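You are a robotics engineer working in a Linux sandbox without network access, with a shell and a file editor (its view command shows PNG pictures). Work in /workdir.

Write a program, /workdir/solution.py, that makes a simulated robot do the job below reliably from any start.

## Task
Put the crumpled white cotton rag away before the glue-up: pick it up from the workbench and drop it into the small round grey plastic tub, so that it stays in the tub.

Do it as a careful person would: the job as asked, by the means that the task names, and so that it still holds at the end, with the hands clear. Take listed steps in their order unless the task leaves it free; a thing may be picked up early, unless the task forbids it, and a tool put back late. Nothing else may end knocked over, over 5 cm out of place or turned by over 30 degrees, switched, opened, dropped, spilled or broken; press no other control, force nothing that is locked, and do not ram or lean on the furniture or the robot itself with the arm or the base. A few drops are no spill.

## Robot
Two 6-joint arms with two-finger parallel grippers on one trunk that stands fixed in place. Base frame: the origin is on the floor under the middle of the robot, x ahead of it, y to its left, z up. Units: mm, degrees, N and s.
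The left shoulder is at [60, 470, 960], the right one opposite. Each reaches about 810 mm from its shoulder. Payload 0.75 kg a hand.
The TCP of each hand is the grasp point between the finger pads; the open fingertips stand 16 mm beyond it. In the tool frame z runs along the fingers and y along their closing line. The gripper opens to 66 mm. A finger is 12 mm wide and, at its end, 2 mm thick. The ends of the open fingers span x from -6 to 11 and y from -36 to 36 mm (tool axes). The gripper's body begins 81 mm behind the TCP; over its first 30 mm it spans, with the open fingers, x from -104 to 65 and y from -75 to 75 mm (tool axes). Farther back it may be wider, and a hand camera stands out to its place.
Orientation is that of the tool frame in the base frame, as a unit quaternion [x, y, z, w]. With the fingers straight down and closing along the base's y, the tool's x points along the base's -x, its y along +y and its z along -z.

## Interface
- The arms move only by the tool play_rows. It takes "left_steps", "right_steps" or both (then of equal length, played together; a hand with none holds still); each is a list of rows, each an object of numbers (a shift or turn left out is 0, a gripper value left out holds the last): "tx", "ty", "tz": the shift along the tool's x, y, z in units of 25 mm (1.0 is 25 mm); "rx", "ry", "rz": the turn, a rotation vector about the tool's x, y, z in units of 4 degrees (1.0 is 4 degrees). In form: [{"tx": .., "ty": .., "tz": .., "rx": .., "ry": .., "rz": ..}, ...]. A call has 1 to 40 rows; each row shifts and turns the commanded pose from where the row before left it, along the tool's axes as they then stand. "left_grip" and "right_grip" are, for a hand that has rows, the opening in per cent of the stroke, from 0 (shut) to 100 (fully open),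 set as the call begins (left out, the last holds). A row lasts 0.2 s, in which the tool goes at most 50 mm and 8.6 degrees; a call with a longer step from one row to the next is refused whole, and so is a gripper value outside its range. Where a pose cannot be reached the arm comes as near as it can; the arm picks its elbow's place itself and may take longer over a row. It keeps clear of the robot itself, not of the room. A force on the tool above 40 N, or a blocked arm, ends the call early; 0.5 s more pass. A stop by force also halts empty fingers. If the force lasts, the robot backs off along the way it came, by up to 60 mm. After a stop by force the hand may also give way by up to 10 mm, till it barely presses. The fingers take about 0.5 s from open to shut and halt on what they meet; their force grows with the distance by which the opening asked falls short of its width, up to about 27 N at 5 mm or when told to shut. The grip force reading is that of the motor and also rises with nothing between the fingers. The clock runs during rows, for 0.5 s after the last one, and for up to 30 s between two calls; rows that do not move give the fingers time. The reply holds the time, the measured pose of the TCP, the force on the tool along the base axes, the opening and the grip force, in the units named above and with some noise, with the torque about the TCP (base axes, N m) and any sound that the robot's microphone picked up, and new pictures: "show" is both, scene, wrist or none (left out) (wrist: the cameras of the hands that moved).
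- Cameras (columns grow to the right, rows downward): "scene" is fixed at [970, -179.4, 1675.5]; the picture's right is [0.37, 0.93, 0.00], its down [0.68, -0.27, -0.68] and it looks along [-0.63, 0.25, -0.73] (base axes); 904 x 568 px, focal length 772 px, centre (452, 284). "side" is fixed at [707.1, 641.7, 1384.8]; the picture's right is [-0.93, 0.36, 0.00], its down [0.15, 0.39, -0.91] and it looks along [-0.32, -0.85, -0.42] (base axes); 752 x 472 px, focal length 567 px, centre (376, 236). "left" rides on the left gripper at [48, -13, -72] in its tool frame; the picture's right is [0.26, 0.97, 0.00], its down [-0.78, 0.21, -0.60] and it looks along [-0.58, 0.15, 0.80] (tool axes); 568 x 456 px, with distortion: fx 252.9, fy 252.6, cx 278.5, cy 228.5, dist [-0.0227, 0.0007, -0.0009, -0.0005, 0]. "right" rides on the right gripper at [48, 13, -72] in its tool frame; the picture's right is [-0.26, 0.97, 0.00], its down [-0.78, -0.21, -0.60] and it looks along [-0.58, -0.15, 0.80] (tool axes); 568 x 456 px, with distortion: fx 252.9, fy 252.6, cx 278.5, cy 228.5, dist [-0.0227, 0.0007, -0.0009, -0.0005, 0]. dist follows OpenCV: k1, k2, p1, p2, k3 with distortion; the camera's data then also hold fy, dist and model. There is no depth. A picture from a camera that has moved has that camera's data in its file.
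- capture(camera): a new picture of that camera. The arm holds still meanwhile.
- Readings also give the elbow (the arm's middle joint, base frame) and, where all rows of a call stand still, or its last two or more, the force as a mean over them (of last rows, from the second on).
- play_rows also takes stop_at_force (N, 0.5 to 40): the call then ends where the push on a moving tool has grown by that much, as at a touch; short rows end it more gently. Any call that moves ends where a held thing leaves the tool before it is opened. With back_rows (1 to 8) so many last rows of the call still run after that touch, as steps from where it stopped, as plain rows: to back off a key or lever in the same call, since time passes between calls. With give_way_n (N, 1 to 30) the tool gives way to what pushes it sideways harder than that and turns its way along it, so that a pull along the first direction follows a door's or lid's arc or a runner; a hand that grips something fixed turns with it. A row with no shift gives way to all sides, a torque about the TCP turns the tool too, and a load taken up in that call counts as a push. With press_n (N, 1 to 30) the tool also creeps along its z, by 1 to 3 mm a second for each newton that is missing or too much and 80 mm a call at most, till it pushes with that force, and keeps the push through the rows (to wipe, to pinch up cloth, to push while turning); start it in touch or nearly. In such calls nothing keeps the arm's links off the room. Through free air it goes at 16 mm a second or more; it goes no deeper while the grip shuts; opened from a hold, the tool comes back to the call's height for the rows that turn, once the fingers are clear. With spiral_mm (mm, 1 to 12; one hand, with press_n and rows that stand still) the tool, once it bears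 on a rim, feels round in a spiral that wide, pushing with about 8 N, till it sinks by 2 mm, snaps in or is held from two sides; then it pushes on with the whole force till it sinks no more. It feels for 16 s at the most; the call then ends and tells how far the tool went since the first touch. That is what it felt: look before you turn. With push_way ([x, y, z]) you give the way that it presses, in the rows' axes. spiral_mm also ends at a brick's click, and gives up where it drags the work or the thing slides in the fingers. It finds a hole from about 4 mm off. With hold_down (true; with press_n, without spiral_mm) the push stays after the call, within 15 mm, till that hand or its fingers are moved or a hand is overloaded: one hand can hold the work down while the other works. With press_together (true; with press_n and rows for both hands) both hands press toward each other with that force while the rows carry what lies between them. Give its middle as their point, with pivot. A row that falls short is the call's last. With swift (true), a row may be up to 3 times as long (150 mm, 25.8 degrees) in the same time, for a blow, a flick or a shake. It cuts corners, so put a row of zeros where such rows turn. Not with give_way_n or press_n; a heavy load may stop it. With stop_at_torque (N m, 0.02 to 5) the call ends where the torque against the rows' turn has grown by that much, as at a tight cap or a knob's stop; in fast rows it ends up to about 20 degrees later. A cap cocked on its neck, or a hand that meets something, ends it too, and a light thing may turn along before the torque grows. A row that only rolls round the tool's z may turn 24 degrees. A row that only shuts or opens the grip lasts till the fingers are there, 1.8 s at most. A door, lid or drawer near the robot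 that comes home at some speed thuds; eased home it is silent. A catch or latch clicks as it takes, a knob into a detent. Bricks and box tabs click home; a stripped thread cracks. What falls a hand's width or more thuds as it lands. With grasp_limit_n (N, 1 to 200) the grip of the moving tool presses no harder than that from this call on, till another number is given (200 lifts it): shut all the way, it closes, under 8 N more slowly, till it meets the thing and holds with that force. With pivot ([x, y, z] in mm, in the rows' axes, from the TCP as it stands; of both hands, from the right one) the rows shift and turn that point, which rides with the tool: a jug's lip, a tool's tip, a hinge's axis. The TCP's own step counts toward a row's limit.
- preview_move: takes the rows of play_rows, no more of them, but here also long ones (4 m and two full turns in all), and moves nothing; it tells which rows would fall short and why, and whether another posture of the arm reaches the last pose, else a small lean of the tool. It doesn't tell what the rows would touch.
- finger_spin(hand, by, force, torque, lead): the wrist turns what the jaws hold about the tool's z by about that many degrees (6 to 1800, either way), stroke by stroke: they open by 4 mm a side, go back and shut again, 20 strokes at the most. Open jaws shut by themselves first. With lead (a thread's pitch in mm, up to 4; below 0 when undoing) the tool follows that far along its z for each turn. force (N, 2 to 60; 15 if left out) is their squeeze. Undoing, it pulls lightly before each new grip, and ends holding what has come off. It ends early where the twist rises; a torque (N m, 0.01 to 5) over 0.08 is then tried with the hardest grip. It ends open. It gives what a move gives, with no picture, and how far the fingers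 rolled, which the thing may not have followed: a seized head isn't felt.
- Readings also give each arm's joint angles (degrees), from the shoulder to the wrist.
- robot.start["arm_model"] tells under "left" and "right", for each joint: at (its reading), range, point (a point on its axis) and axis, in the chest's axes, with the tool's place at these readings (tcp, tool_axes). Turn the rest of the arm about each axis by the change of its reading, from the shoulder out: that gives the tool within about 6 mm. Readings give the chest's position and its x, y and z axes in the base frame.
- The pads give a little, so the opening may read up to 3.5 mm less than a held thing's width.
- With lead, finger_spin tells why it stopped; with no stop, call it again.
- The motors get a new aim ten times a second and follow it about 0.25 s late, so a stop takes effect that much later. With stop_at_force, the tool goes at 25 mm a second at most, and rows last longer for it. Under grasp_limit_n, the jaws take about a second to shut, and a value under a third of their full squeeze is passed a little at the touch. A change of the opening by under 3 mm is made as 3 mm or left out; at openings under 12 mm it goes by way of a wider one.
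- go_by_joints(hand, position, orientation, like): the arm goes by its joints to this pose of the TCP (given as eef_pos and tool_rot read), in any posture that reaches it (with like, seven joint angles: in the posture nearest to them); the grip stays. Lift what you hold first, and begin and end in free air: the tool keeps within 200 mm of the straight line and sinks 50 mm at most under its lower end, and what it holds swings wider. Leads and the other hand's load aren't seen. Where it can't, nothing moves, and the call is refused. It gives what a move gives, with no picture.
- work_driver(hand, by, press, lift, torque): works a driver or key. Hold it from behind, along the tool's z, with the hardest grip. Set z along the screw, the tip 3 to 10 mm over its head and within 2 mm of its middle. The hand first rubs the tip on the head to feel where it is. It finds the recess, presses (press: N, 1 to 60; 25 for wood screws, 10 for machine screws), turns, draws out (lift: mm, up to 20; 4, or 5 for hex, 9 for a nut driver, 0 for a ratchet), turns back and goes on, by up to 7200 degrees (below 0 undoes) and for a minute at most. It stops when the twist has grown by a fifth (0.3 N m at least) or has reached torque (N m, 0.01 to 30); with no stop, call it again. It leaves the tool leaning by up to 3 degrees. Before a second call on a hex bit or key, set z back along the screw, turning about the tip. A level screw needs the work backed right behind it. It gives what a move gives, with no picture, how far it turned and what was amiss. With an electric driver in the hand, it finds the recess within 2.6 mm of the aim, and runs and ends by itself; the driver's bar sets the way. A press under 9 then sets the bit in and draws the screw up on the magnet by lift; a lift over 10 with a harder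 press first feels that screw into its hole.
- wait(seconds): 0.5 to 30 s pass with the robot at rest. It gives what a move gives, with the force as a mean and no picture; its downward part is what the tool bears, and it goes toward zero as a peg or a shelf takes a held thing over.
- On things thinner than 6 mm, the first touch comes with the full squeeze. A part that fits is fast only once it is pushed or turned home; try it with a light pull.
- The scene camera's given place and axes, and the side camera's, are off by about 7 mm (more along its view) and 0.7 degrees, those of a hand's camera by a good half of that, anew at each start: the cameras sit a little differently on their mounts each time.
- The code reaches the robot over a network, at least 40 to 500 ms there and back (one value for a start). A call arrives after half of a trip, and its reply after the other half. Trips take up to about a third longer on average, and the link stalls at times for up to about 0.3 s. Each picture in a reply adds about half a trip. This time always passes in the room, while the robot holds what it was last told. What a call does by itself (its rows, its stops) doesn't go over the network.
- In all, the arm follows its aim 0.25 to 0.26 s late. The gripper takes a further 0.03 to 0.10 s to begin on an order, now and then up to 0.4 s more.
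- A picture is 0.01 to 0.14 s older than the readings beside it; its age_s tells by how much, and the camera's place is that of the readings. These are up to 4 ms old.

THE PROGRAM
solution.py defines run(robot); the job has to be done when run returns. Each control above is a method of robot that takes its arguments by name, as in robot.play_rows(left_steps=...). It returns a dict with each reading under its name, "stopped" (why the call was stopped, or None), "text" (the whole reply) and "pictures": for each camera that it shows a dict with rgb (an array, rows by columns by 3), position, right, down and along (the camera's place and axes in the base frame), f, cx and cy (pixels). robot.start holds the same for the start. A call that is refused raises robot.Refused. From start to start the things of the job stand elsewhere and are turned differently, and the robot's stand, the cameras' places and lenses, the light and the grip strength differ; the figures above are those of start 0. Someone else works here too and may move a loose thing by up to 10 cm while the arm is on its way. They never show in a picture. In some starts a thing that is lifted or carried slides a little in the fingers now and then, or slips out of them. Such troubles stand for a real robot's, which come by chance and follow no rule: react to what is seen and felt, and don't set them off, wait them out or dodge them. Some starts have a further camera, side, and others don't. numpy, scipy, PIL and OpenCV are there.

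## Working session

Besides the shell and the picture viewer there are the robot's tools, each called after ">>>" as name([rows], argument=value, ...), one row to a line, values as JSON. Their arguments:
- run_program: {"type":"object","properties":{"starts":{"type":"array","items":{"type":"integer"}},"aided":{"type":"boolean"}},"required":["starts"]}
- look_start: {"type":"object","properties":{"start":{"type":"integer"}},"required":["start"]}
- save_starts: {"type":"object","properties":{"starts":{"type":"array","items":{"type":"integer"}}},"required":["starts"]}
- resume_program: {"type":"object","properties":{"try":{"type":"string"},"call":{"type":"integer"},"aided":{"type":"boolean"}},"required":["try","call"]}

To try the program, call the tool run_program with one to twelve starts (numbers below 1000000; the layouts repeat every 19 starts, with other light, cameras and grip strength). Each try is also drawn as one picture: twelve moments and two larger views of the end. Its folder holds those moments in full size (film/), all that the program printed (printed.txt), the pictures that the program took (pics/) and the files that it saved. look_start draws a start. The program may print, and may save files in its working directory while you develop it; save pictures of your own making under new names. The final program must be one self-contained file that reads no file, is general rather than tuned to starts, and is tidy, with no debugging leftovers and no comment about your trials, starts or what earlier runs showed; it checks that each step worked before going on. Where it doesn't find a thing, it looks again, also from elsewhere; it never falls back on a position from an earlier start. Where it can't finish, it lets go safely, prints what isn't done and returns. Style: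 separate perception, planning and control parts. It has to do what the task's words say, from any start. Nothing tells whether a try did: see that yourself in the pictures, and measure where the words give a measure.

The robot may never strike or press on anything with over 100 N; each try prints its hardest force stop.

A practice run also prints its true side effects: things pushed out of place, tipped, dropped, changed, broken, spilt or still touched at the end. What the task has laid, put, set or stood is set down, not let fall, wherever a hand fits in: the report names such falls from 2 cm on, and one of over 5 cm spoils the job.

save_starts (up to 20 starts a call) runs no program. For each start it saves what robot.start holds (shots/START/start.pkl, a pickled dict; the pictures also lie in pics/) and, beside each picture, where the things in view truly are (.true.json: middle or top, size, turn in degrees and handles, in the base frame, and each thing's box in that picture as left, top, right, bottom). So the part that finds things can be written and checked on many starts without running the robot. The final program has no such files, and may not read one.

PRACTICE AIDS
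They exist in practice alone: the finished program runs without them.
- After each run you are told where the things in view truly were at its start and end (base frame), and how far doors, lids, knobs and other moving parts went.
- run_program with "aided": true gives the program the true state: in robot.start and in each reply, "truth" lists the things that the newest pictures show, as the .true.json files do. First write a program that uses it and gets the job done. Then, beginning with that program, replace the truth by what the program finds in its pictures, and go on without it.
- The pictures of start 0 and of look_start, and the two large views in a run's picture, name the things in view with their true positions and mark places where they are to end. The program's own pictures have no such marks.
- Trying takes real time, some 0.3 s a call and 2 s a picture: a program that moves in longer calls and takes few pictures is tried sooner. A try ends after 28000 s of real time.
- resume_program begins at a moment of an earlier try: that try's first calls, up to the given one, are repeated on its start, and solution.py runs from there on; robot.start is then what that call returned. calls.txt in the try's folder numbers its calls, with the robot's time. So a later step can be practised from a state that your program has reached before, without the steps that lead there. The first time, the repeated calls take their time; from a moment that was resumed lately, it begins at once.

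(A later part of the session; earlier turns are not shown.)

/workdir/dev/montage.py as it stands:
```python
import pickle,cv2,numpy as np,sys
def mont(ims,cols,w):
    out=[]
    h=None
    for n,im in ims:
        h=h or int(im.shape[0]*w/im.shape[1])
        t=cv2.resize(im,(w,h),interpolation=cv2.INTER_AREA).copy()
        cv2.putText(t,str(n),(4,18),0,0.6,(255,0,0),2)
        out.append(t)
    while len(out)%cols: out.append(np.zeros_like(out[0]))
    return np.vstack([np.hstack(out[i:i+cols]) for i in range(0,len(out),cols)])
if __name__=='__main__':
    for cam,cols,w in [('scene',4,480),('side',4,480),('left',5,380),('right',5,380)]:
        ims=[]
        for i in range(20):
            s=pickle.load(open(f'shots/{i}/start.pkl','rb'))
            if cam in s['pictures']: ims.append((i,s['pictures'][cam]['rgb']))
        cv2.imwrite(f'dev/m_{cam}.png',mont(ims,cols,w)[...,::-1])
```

View /workdir/runs/002_start0/film.png

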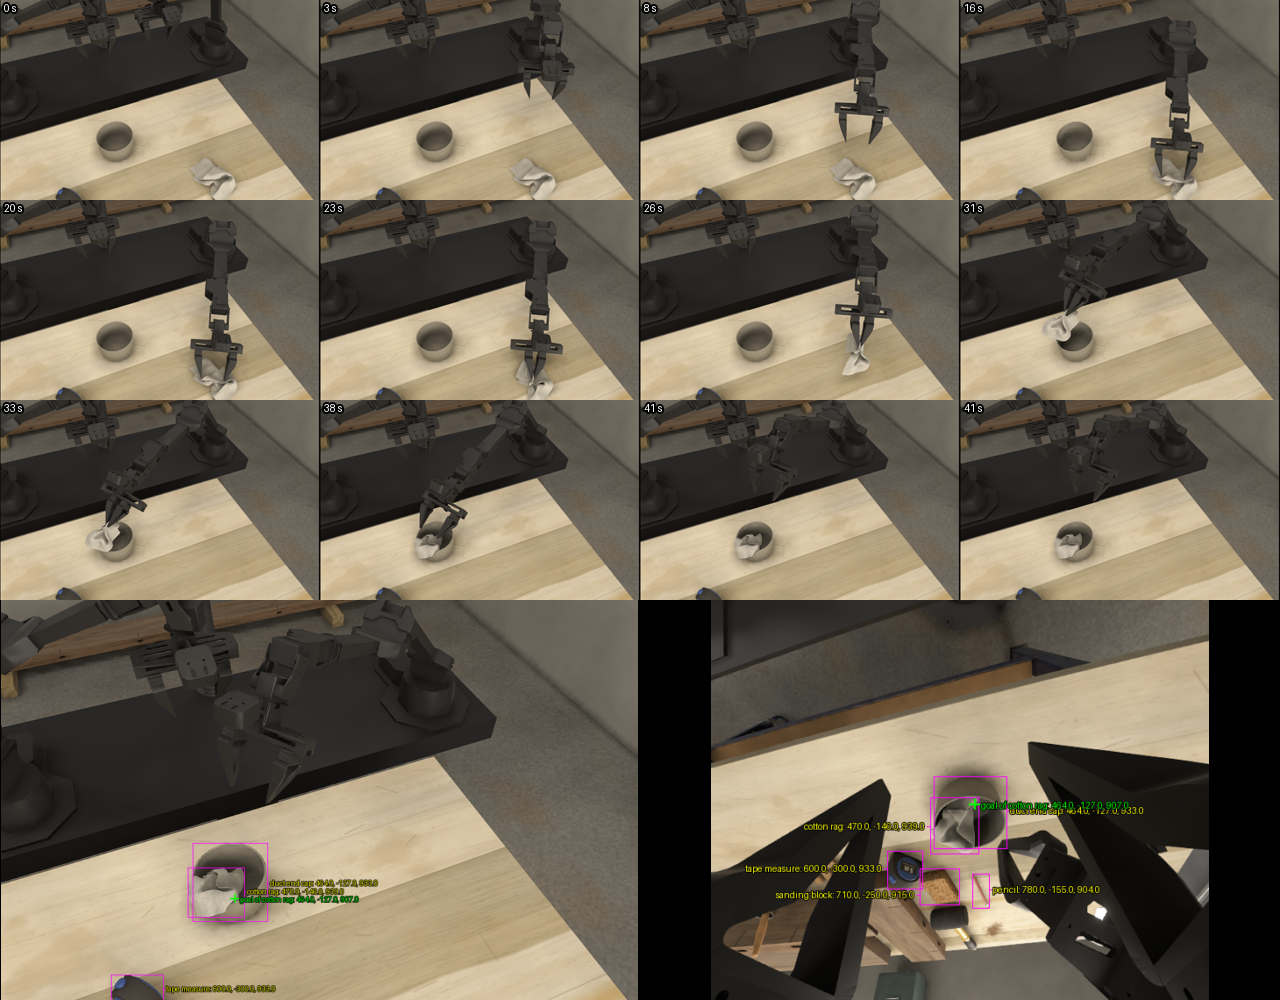

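```bash
cd /workdir; cat runs/002_start0/calls.txt | cut -c1-200; python3 -c "
import pickle,cv2,numpy as np,sys
sys.path.insert(0,'dev')
from montage import mont
L=pickle.load(open('runs/002_start0/log.pkl','rb'))
ims=[]
for tag,r in L:
    print(tag,r['left_joint angles'],r['left_eef_pos'],r['left_torque'],r.get('left_mean force'))
    if 'left' in r['pictures']: ims.append((tag,r['pictures']['left']['rgb']))
cv2.imwrite('dev/a.png',mont(ims,4,480)[...,::-1])
print(L[-1][1]['text'])
"
```

```text
1 3.1 s play_rows
2 4.5 s play_rows
3 5.5 s play_rows
4 7.5 s play_rows
5 9.7 s play_rows
6 11.6 s play_rows
7 13.0 s play_rows
8 14.4 s play_rows
9 15.9 s play_rows
10 17.3 s play_rows
11 18.7 s play_rows
12 19.8 s play_rows
13 23.0 s play_rows
14 26.3 s play_rows
15 30.9 s play_rows
16 33.0 s play_rows
17 35.2 s play_rows
18 38.4 s play_rows
19 40.7 s play_rows
look [29.4, 32.5, 0.0, 37.5, 0.4, 95.5, 0.1] [532.9, 202.5, 1090.9] [0.21, 0.25, 0.06] None
still [29.3, 32.6, 0.0, 37.3, 0.4, 95.4, 0.1] [533.6, 202.3, 1090.8] [0.22, 0.23, 0.04] [-21.84, 11.7, -11.06]
still [29.3, 32.6, 0.0, 37.3, 0.4, 95.4, 0.1] [533.8, 202.3, 1090.9] [0.18, 0.21, 0.05] [-20.24, 10.75, -10.19]
pre [29.3, 37.7, 0.0, 50.4, 0.5, 56.8, -0.1] [622.0, 152.9, 1007.1] [0.16, 0.23, 0.0] None
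pre2 [29.3, 45.4, 0.0, 48.6, 0.8, 43.9, -0.2] [659.6, 131.0, 959.5] [0.19, 0.28, 0.01] None
at [29.4, 55.2, 0.0, 35.6, 0.7, 46.7, -0.1] [682.6, 117.7, 930.5] [-0.15, -0.25, 0.01] None
down [29.4, 55.5, 0.0, 35.4, 0.7, 46.7, -0.1] [682.8, 117.4, 928.6] [0.02, 0.11, -0.04] [-24.73, 14.02, -0.72]
down [29.4, 55.5, 0.0, 35.5, 0.7, 46.1, -0.1] [684.4, 116.9, 929.0] [0.14, 0.26, 0.01] [-6.52, 3.38, 3.24]
down [29.4, 55.7, 0.0, 35.5, 0.7, 45.8, -0.1] [684.8, 116.7, 927.1] [0.19, 0.29, 0.03] [0.96, -0.72, 5.28]
down [29.4, 55.7, 0.0, 36.2, 0.7, 45.2, -0.1] [684.2, 116.6, 923.5] [0.12, 0.29, -0.05] [6.0, -2.96, 5.73]
down [29.4, 55.8, 0.0, 36.7, 0.7, 44.6, -0.1] [684.3, 116.6, 920.2] [0.19, 0.32, 0.02] [4.18, -2.42, 5.38]
view [29.4, 55.8, 0.0, 36.7, 0.7, 44.6, -0.2] [684.2, 116.7, 919.7] [0.15, 0.31, 0.01] [5.68, -3.08, 5.36]
shut [29.4, 55.9, 0.0, 36.8, 0.6, 44.5, -0.1] [684.6, 117.1, 918.1] [-0.09, -0.11, 0.02] [-11.58, 6.6, 1.6]
lift [29.3, 47.1, 0.0, 29.1, 0.6, 63.7, 0.0] [652.6, 135.5, 1039.7] [-0.11, -0.26, -0.01] None
over [55.7, 43.7, 0.0, 37.4, -0.1, 39.3, 0.3] [465.2, -124.1, 1080.8] [0.32, 0.12, 0.06] None
lower [55.7, 43.5, 0.0, 48.1, 0.0, 28.9, 0.3] [466.4, -126.4, 1027.2] [0.23, 0.23, 0.04] None
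lower [55.8, 43.9, 0.0, 54.3, -0.1, 21.5, 0.4] [466.1, -126.3, 994.3] [0.24, 0.25, 0.04] None
open [55.8, 43.9, 0.0, 54.4, -0.3, 21.3, 0.5] [465.9, -126.1, 993.1] [-0.1, 0.01, -0.02] [1.1, -1.89, -0.11]
away [55.7, 47.2, 0.0, 16.1, 0.0, 83.9, 0.0] [418.6, -56.5, 1087.5] [-0.26, -0.15, -0.02] None
time: 40.7
left_eef_pos: [418.6, -56.5, 1087.5]
left_tool_rot: [0.448, 0.848, -0.132, 0.25]
left_wrist_force: [-7.5, 10.1, -3.5]
left_torque: [-0.26, -0.15, -0.02]
left_width: 66.0
left_grip_force: 0.0
left_joint angles: [55.7, 47.2, 0.0, 16.1, 0.0, 83.9, 0.0]
left_elbow: [206.8, 255.0, 1119.9]
left hand out of reach, approached as far as the arm can: row 6 (row 6: the arm is stretched; short by 10.0 mm and 2.0 degrees)
right_eef_pos: [269.8, -107.9, 1152.0]
right_tool_rot: [0.0, 1.0, -0.006, -0.004]
right_wrist_force: [-0.9, -0.6, -0.1]
right_torque: [-0.03, -0.03, -0.04]
right_width: 66.0
right_grip_force: 0.0
right_joint angles: [59.9, 17.7, 0.0, 47.9, 0.0, 115.2, 59.9]
right_elbow: [134.0, -342.0, 1227.8]
left joints allow a turn about the tool's z of: [170.0, -170.0]
chest position: [-0.2, 0.0, 960.1]
chest axes: [[1.0, 0.0, 0.0], [0.0, 1.0, 0.0], [0.0, 0.0, 1.0]]
```

View /workdir/dev/a.png

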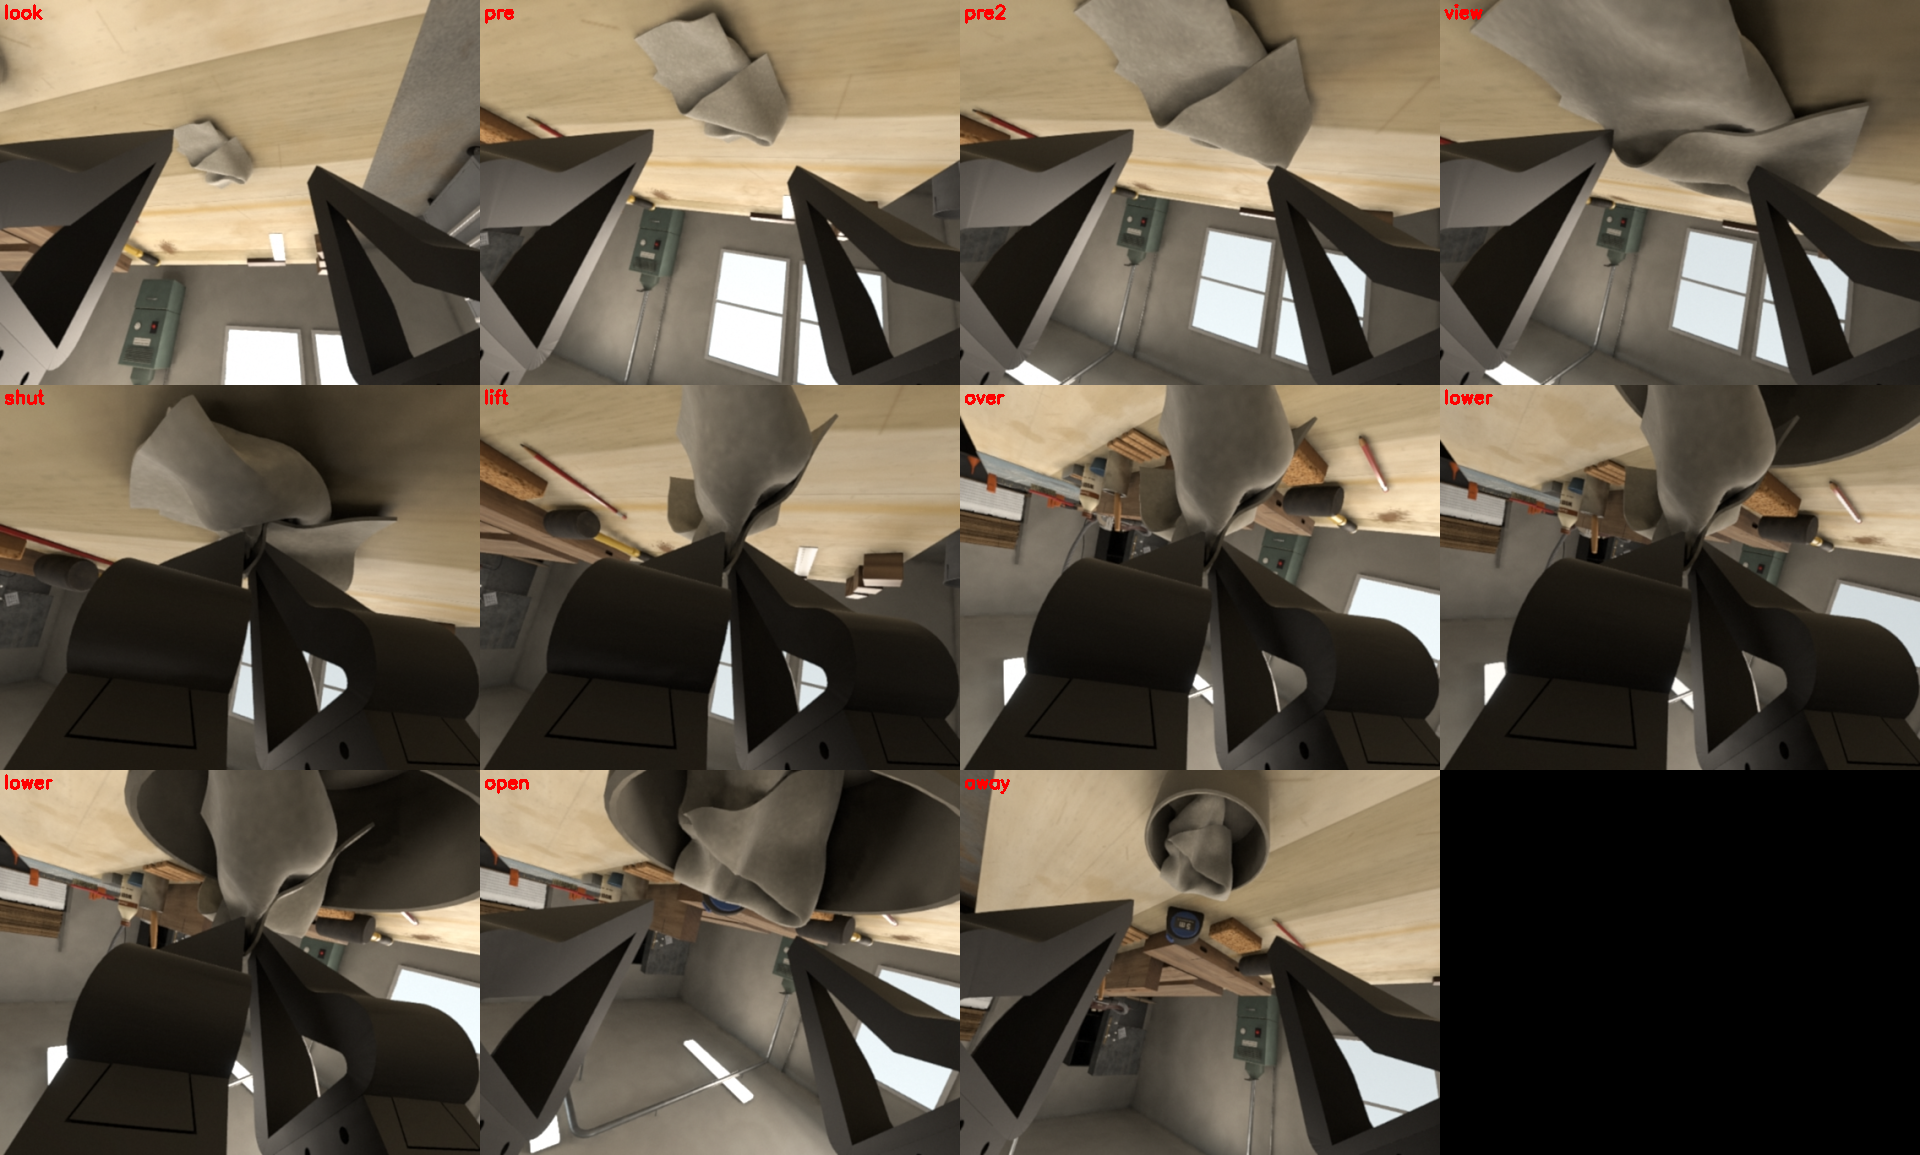

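```bash
cd /workdir; cat > dev/common.py <<'E'
import pickle,json,glob,cv2,numpy as np,os,sys
sys.path.insert(0,'/workdir'); sys.path.insert(0,'/workdir/dev')
from montage import mont
def start(i): return pickle.load(open(f'/workdir/shots/{i}/start.pkl','rb'))
def truth(i):
    th={}
    for f in glob.glob(f'/workdir/shots/{i}/pics/*.true.json'):
        for t in json.load(open(f))['things']: th[t['name']]=t
    return th
def load(png):
    d=json.load(open(png[:-4]+'.json')); d={k:(np.array(v) if isinstance(v,list) else v) for k,v in d.items()}
    d['rgb']=cv2.imread(png)[...,::-1].copy(); return d
def proj(c,P):
    d=np.asarray(P,float)-c['position']; z=d@c['along']
    x=d@c['right']/z; y=d@c['down']/z
    if 'dist' in c:
        k1,k2,p1,p2,k3=c['dist']; r=x*x+y*y; k=1+k1*r+k2*r*r+k3*r**3
        x,y=x*k+2*p1*x*y+p2*(r+2*x*x),y*k+p1*(r+2*y*y)+2*p2*x*y
    return np.stack([c['f']*x+c['cx'],c.get('fy',c['f'])*y+c['cy']],-1)
def save(n,im): cv2.imwrite(f'/workdir/dev/{n}.png',np.ascontiguousarray(im[...,::-1]))
E
python3 -c "
import sys; sys.path.insert(0,'dev')
from common import *
ims=[]
for i in range(20):
    s=start(i); c=s['pictures']['scene']
    f=cv2.GaussianBlur(c['rgb'].astype(np.float32),(0,0),1)+2
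    ch=np.log(f[...,0]/f[...,2])
    X,Y=np.meshgrid(np.arange(430,760,5),np.arange(-200,260,5)); uv=proj(c,np.stack([X,Y,0*X+900],-1).reshape(-1,3)).astype(int)
    ok=(uv[:,0]>=0)&(uv[:,0]<ch.shape[1])&(uv[:,1]>=0)&(uv[:,1]<ch.shape[0]); uv=uv[ok]
    m=np.median(ch[uv[:,1],uv[:,0]])
    print(i,c['f'],c['rgb'].shape,'dist' in c,round(m,3),np.median(f[uv[:,1],uv[:,0]],0).round())
    v=np.clip((ch-m)*500+160,0,255).astype(np.uint8)
    ims.append((i,cv2.applyColorMap(v,cv2.COLORMAP_TURBO)[...,::-1]))
save('a',mont(ims,4,480))
"
```

```text
0 772.2 (568, 904, 3) False 0.307 [198. 180. 144.]
1 780.3 (568, 904, 3) False 0.267 [220. 202. 164.]
2 746.1 (568, 904, 3) False 0.088 [153. 158. 137.]
3 780.3 (568, 904, 3) False 0.244 [173. 160. 133.]
4 780.3 (568, 904, 3) False 0.145 [175. 172. 150.]
5 780.3 (568, 904, 3) False 0.245 [170. 155. 131.]
6 671.2 (568, 904, 3) False 0.315 [185. 168. 131.]
7 614.3 (568, 904, 3) False 0.239 [165. 156. 129.]
8 641.1 (568, 904, 3) False 0.276 [196. 178. 146.]
9 780.3 (568, 904, 3) False 0.183 [182. 174. 150.]
10 676.4 (568, 904, 3) False 0.078 [181. 180. 164.]
11 780.3 (568, 904, 3) False 0.232 [211. 198. 162.]
12 599.2 (568, 904, 3) False 0.232 [180. 171. 142.]
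13 780.3 (568, 904, 3) False 0.196 [192. 178. 152.]
14 780.3 (568, 904, 3) False 0.287 [180. 165. 140.]
15 651.9 (568, 904, 3) False 0.302 [168. 151. 123.]
16 780.3 (568, 904, 3) False 0.289 [189. 172. 139.]
17 656.0 (568, 904, 3) False 0.394 [200. 171. 133.]
18 780.3 (568, 904, 3) False 0.22 [207. 191. 164.]
19 625.9 (568, 904, 3) False 0.187 [187. 179. 155.]
```

View /workdir/dev/a.png

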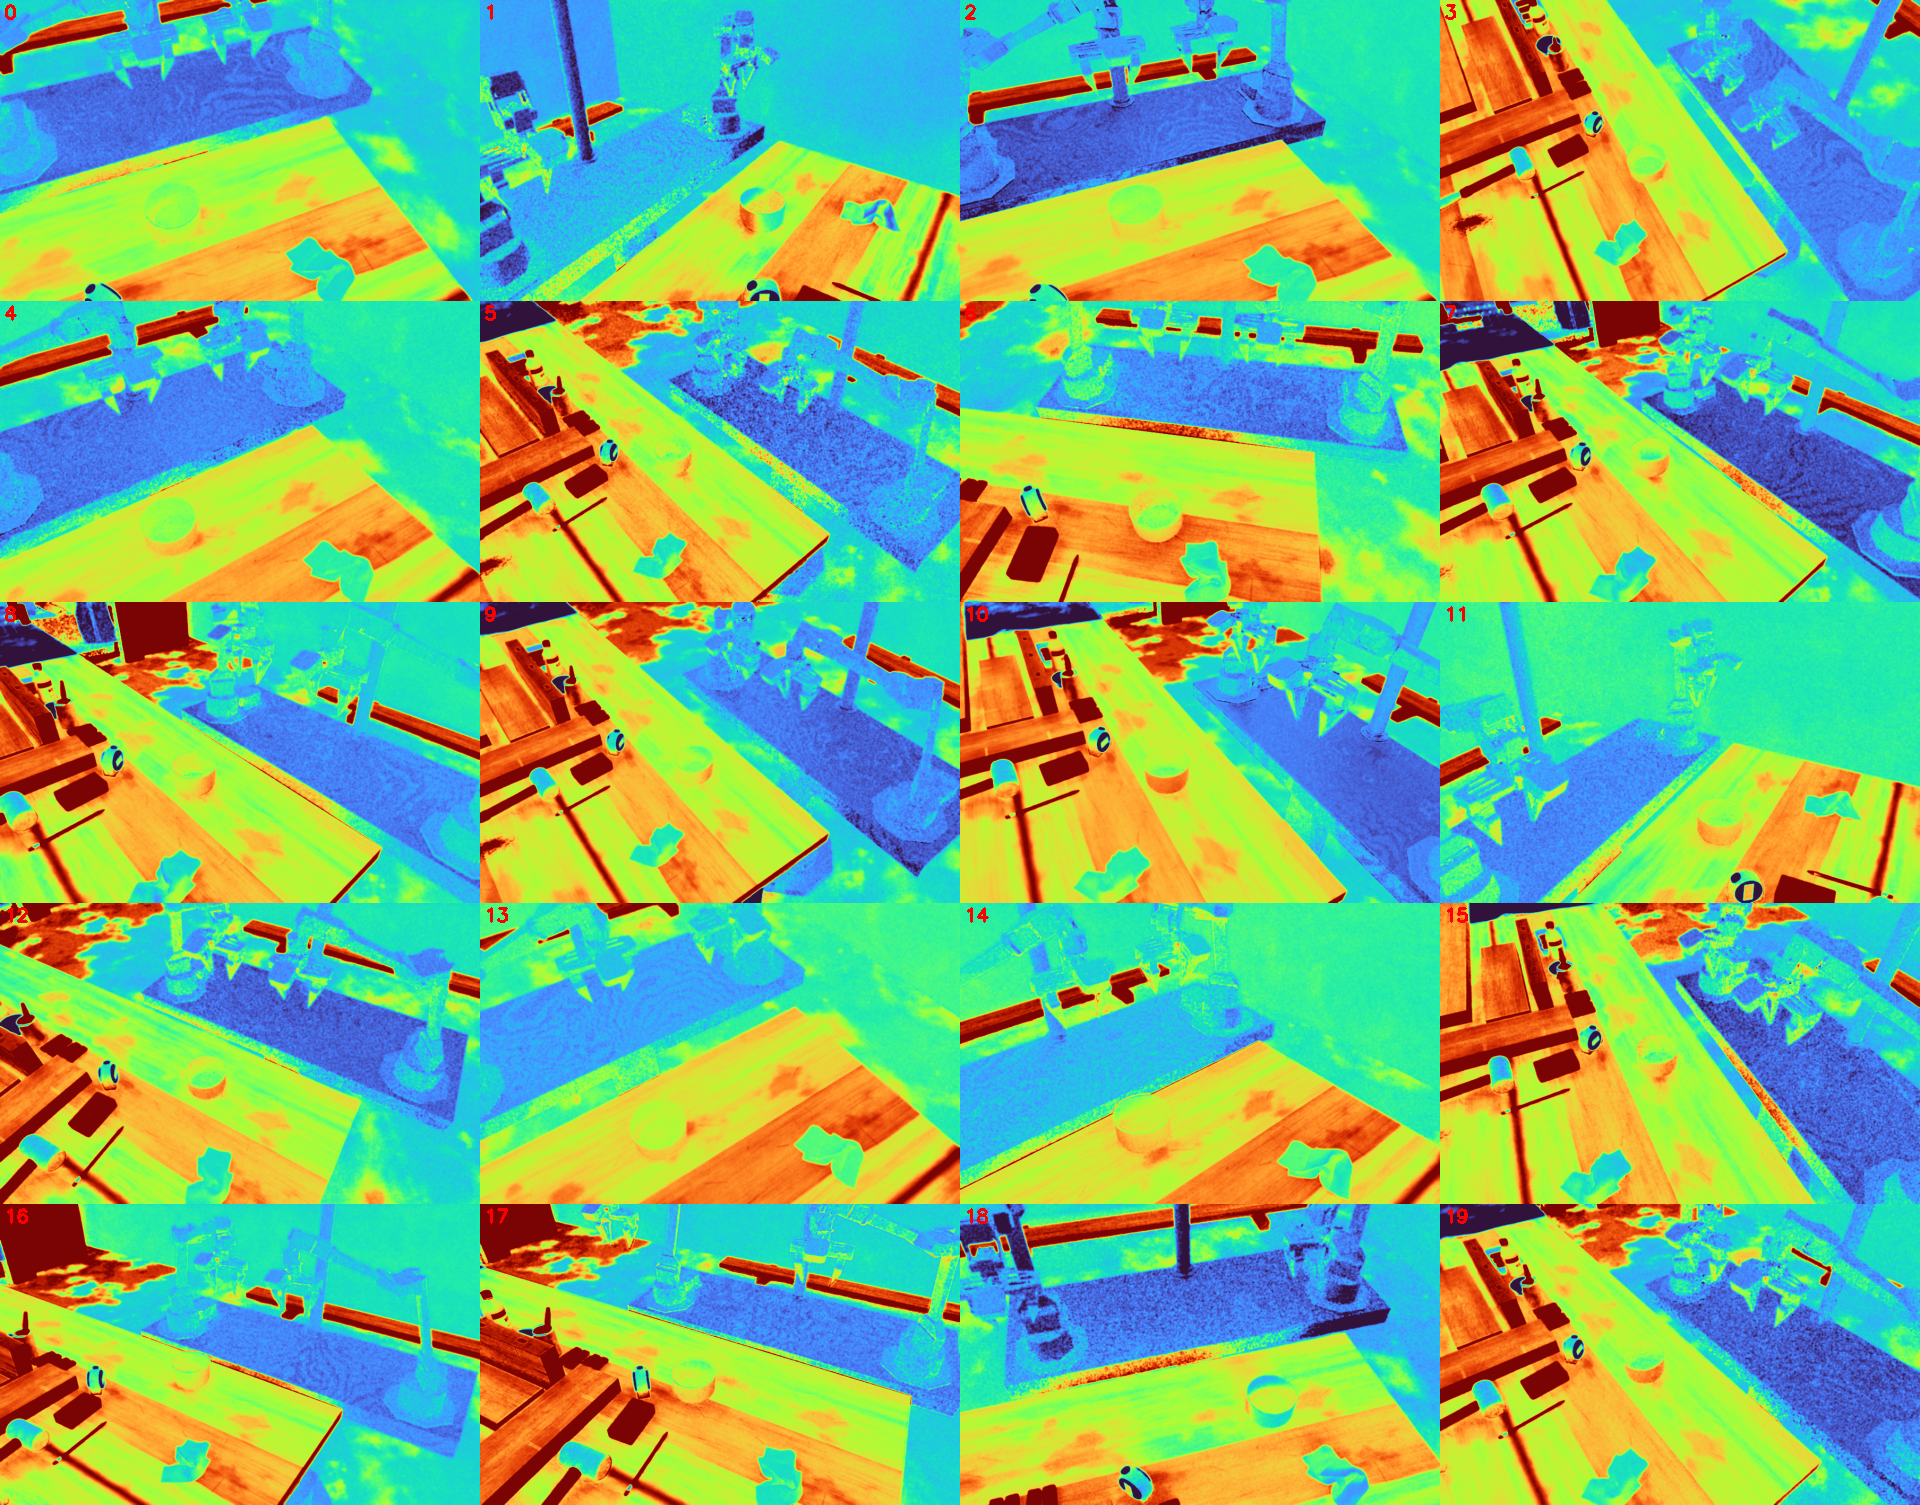

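>>> save_starts(starts=[20,21,22,23,24,25,26,27,28,29,30,31,32,33,34,35,36,37,38,39])

```text
shots/20: start.pkl, pics/000_scene.true.json, pics/000_right.true.json, pics/000_left.true.json, pics/000_side.true.json
shots/21: start.pkl, pics/000_scene.true.json, pics/000_right.true.json, pics/000_left.true.json, pics/000_side.true.json
shots/22: start.pkl, pics/000_scene.true.json, pics/000_right.true.json, pics/000_left.true.json, pics/000_side.true.json
shots/23: start.pkl, pics/000_scene.true.json, pics/000_right.true.json, pics/000_left.true.json, pics/000_side.true.json
shots/24: start.pkl, pics/000_scene.true.json, pics/000_right.true.json, pics/000_left.true.json, pics/000_side.true.json
shots/25: start.pkl, pics/000_scene.true.json, pics/000_right.true.json, pics/000_left.true.json, pics/000_side.true.json
shots/26: start.pkl, pics/000_scene.true.json, pics/000_right.true.json, pics/000_left.true.json, pics/000_side.true.json
shots/27: start.pkl, pics/000_scene.true.json, pics/000_right.true.json, pics/000_left.true.json, pics/000_side.true.json
shots/28: start.pkl, pics/000_scene.true.json, pics/000_right.true.json, pics/000_left.true.json, pics/000_side.true.json
shots/29: start.pkl, pics/000_scene.true.json, pics/000_right.true.json, pics/000_left.true.json, pics/000_side.true.json
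shots/30: start.pkl, pics/000_scene.true.json, pics/000_right.true.json, pics/000_left.true.json, pics/000_side.true.json
shots/31: start.pkl, pics/000_scene.true.json, pics/000_right.true.json, pics/000_left.true.json, pics/000_side.true.json
shots/32: start.pkl, pics/000_scene.true.json, pics/000_right.true.json, pics/000_left.true.json, pics/000_side.true.json
shots/33: start.pkl, pics/000_scene.true.json, pics/000_right.true.json, pics/000_left.true.json, pics/000_side.true.json
shots/34: start.pkl, pics/000_scene.true.json, pics/000_right.true.json, pics/000_left.true.json, pics/000_side.true.json
shots/35: start.pkl, pics/000_scene.true.json, pics/000_right.true.json, pics/000_left.true.json, pics/000_side.true.json
shots/36: start.pkl, pics/000_scene.true.json, pics/000_right.true.json, pics/000_left.true.json, pics/000_side.true.json
shots/37: start.pkl, pics/000_scene.true.json, pics/000_right.true.json, pics/000_left.true.json, pics/000_side.true.json
shots/38: start.pkl, pics/000_scene.true.json, pics/000_right.true.json, pics/000_left.true.json, pics/000_side.true.json
shots/39: start.pkl, pics/000_scene.true.json, pics/000_right.true.json, pics/000_left.true.json, pics/000_side.true.json
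```

>>> save_starts(starts=[40,41,42,43,44,45,46,47,48,49,50,51,52,53,54,55,56,57,58,59])

```text
shots/40: start.pkl, pics/000_scene.true.json, pics/000_right.true.json, pics/000_left.true.json, pics/000_side.true.json
shots/41: start.pkl, pics/000_scene.true.json, pics/000_right.true.json, pics/000_left.true.json, pics/000_side.true.json
shots/42: start.pkl, pics/000_scene.true.json, pics/000_right.true.json, pics/000_left.true.json, pics/000_side.true.json
shots/43: start.pkl, pics/000_scene.true.json, pics/000_right.true.json, pics/000_left.true.json, pics/000_side.true.json
shots/44: start.pkl, pics/000_scene.true.json, pics/000_right.true.json, pics/000_left.true.json, pics/000_side.true.json
shots/45: start.pkl, pics/000_scene.true.json, pics/000_right.true.json, pics/000_left.true.json, pics/000_side.true.json
shots/46: start.pkl, pics/000_scene.true.json, pics/000_right.true.json, pics/000_left.true.json, pics/000_side.true.json
shots/47: start.pkl, pics/000_scene.true.json, pics/000_right.true.json, pics/000_left.true.json, pics/000_side.true.json
shots/48: start.pkl, pics/000_scene.true.json, pics/000_right.true.json, pics/000_left.true.json, pics/000_side.true.json
shots/49: start.pkl, pics/000_scene.true.json, pics/000_right.true.json, pics/000_left.true.json, pics/000_side.true.json
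shots/50: start.pkl, pics/000_scene.true.json, pics/000_right.true.json, pics/000_left.true.json, pics/000_side.true.json
shots/51: start.pkl, pics/000_scene.true.json, pics/000_right.true.json, pics/000_left.true.json, pics/000_side.true.json
shots/52: start.pkl, pics/000_scene.true.json, pics/000_right.true.json, pics/000_left.true.json, pics/000_side.true.json
shots/53: start.pkl, pics/000_scene.true.json, pics/000_right.true.json, pics/000_left.true.json, pics/000_side.true.json
shots/54: start.pkl, pics/000_scene.true.json, pics/000_right.true.json, pics/000_left.true.json, pics/000_side.true.json
shots/55: start.pkl, pics/000_scene.true.json, pics/000_right.true.json, pics/000_left.true.json, pics/000_side.true.json
shots/56: start.pkl, pics/000_scene.true.json, pics/000_right.true.json, pics/000_left.true.json, pics/000_side.true.json
shots/57: start.pkl, pics/000_scene.true.json, pics/000_right.true.json, pics/000_left.true.json, pics/000_side.true.json
shots/58: start.pkl, pics/000_scene.true.json, pics/000_right.true.json, pics/000_left.true.json, pics/000_side.true.json
shots/59: start.pkl, pics/000_scene.true.json, pics/000_right.true.json, pics/000_left.true.json, pics/000_side.true.json
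```

>>> save_starts(starts=[60,61,62,63,64,65,66,67,68,69,70,71,72,73,74,75,76,77,78,79])

```text
shots/60: start.pkl, pics/000_scene.true.json, pics/000_right.true.json, pics/000_left.true.json, pics/000_side.true.json
shots/61: start.pkl, pics/000_scene.true.json, pics/000_right.true.json, pics/000_left.true.json, pics/000_side.true.json
shots/62: start.pkl, pics/000_scene.true.json, pics/000_right.true.json, pics/000_left.true.json, pics/000_side.true.json
shots/63: start.pkl, pics/000_scene.true.json, pics/000_right.true.json, pics/000_left.true.json, pics/000_side.true.json
shots/64: start.pkl, pics/000_scene.true.json, pics/000_right.true.json, pics/000_left.true.json, pics/000_side.true.json
shots/65: start.pkl, pics/000_scene.true.json, pics/000_right.true.json, pics/000_left.true.json, pics/000_side.true.json
shots/66: start.pkl, pics/000_scene.true.json, pics/000_right.true.json, pics/000_left.true.json, pics/000_side.true.json
shots/67: start.pkl, pics/000_scene.true.json, pics/000_right.true.json, pics/000_left.true.json, pics/000_side.true.json
shots/68: start.pkl, pics/000_scene.true.json, pics/000_right.true.json, pics/000_left.true.json, pics/000_side.true.json
shots/69: start.pkl, pics/000_scene.true.json, pics/000_right.true.json, pics/000_left.true.json, pics/000_side.true.json
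shots/70: start.pkl, pics/000_scene.true.json, pics/000_right.true.json, pics/000_left.true.json, pics/000_side.true.json
shots/71: start.pkl, pics/000_scene.true.json, pics/000_right.true.json, pics/000_left.true.json, pics/000_side.true.json
shots/72: start.pkl, pics/000_scene.true.json, pics/000_right.true.json, pics/000_left.true.json, pics/000_side.true.json
shots/73: start.pkl, pics/000_scene.true.json, pics/000_right.true.json, pics/000_left.true.json, pics/000_side.true.json
shots/74: start.pkl, pics/000_scene.true.json, pics/000_right.true.json, pics/000_left.true.json, pics/000_side.true.json
shots/75: start.pkl, pics/000_scene.true.json, pics/000_right.true.json, pics/000_left.true.json, pics/000_side.true.json
shots/76: start.pkl, pics/000_scene.true.json, pics/000_right.true.json, pics/000_left.true.json, pics/000_side.true.json
shots/77: start.pkl, pics/000_scene.true.json, pics/000_right.true.json, pics/000_left.true.json, pics/000_side.true.json
shots/78: start.pkl, pics/000_scene.true.json, pics/000_right.true.json, pics/000_left.true.json, pics/000_side.true.json
shots/79: start.pkl, pics/000_scene.true.json, pics/000_right.true.json, pics/000_left.true.json, pics/000_side.true.json
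```

>>> save_starts(starts=[80,81,82,83,84,85,86,87,88,89,90,91,92,93,94,95,96,97,98,99])

```text
shots/80: start.pkl, pics/000_scene.true.json, pics/000_right.true.json, pics/000_left.true.json, pics/000_side.true.json
shots/81: start.pkl, pics/000_scene.true.json, pics/000_right.true.json, pics/000_left.true.json, pics/000_side.true.json
shots/82: start.pkl, pics/000_scene.true.json, pics/000_right.true.json, pics/000_left.true.json, pics/000_side.true.json
shots/83: start.pkl, pics/000_scene.true.json, pics/000_right.true.json, pics/000_left.true.json, pics/000_side.true.json
shots/84: start.pkl, pics/000_scene.true.json, pics/000_right.true.json, pics/000_left.true.json, pics/000_side.true.json
shots/85: start.pkl, pics/000_scene.true.json, pics/000_right.true.json, pics/000_left.true.json, pics/000_side.true.json
shots/86: start.pkl, pics/000_scene.true.json, pics/000_right.true.json, pics/000_left.true.json, pics/000_side.true.json
shots/87: start.pkl, pics/000_scene.true.json, pics/000_right.true.json, pics/000_left.true.json, pics/000_side.true.json
shots/88: start.pkl, pics/000_scene.true.json, pics/000_right.true.json, pics/000_left.true.json, pics/000_side.true.json
shots/89: start.pkl, pics/000_scene.true.json, pics/000_right.true.json, pics/000_left.true.json, pics/000_side.true.json
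shots/90: start.pkl, pics/000_scene.true.json, pics/000_right.true.json, pics/000_left.true.json, pics/000_side.true.json
shots/91: start.pkl, pics/000_scene.true.json, pics/000_right.true.json, pics/000_left.true.json, pics/000_side.true.json
shots/92: start.pkl, pics/000_scene.true.json, pics/000_right.true.json, pics/000_left.true.json, pics/000_side.true.json
shots/93: start.pkl, pics/000_scene.true.json, pics/000_right.true.json, pics/000_left.true.json, pics/000_side.true.json
shots/94: start.pkl, pics/000_scene.true.json, pics/000_right.true.json, pics/000_left.true.json, pics/000_side.true.json
shots/95: start.pkl, pics/000_scene.true.json, pics/000_right.true.json, pics/000_left.true.json, pics/000_side.true.json
shots/96: start.pkl, pics/000_scene.true.json, pics/000_right.true.json, pics/000_left.true.json, pics/000_side.true.json
shots/97: start.pkl, pics/000_scene.true.json, pics/000_right.true.json, pics/000_left.true.json, pics/000_side.true.json
shots/98: start.pkl, pics/000_scene.true.json, pics/000_right.true.json, pics/000_left.true.json, pics/000_side.true.json
shots/99: start.pkl, pics/000_scene.true.json, pics/000_right.true.json, pics/000_left.true.json, pics/000_side.true.json
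```

```bash
cd /workdir; python3 -c "
import sys; sys.path.insert(0,'dev')
from common import *
# top views of the bench around the work, aligned on the rag
ims=[];chs=[];M=[]
for i in range(100):
    s=start(i); c=s['pictures']['scene']; r=truth(i)['cotton rag']['centre']
    X,Y=np.meshgrid(np.arange(-360,180,2)+r[0],np.arange(-380,300,2)+r[1],indexing='ij')
    uv=proj(c,np.stack([X,Y,0*X+900],-1)).astype(np.float32)
    o=cv2.remap(c['rgb'],uv[...,0],uv[...,1],cv2.INTER_LINEAR)
    f=cv2.GaussianBlur(o.astype(np.float32),(0,0),.7)+2
    ch=np.log(f[...,0]/f[...,2]); ok=o.min(-1)>80
    m=np.median(ch[ok])
    v=np.clip((ch-m)*600+160,0,255).astype(np.uint8)
    ims.append((i,o)); chs.append((i,cv2.applyColorMap(v,cv2.COLORMAP_TURBO)[...,::-1]))
save('a',mont(ims,10,190)); save('b',mont(chs,10,190))
"
```

```text
(no output)
```

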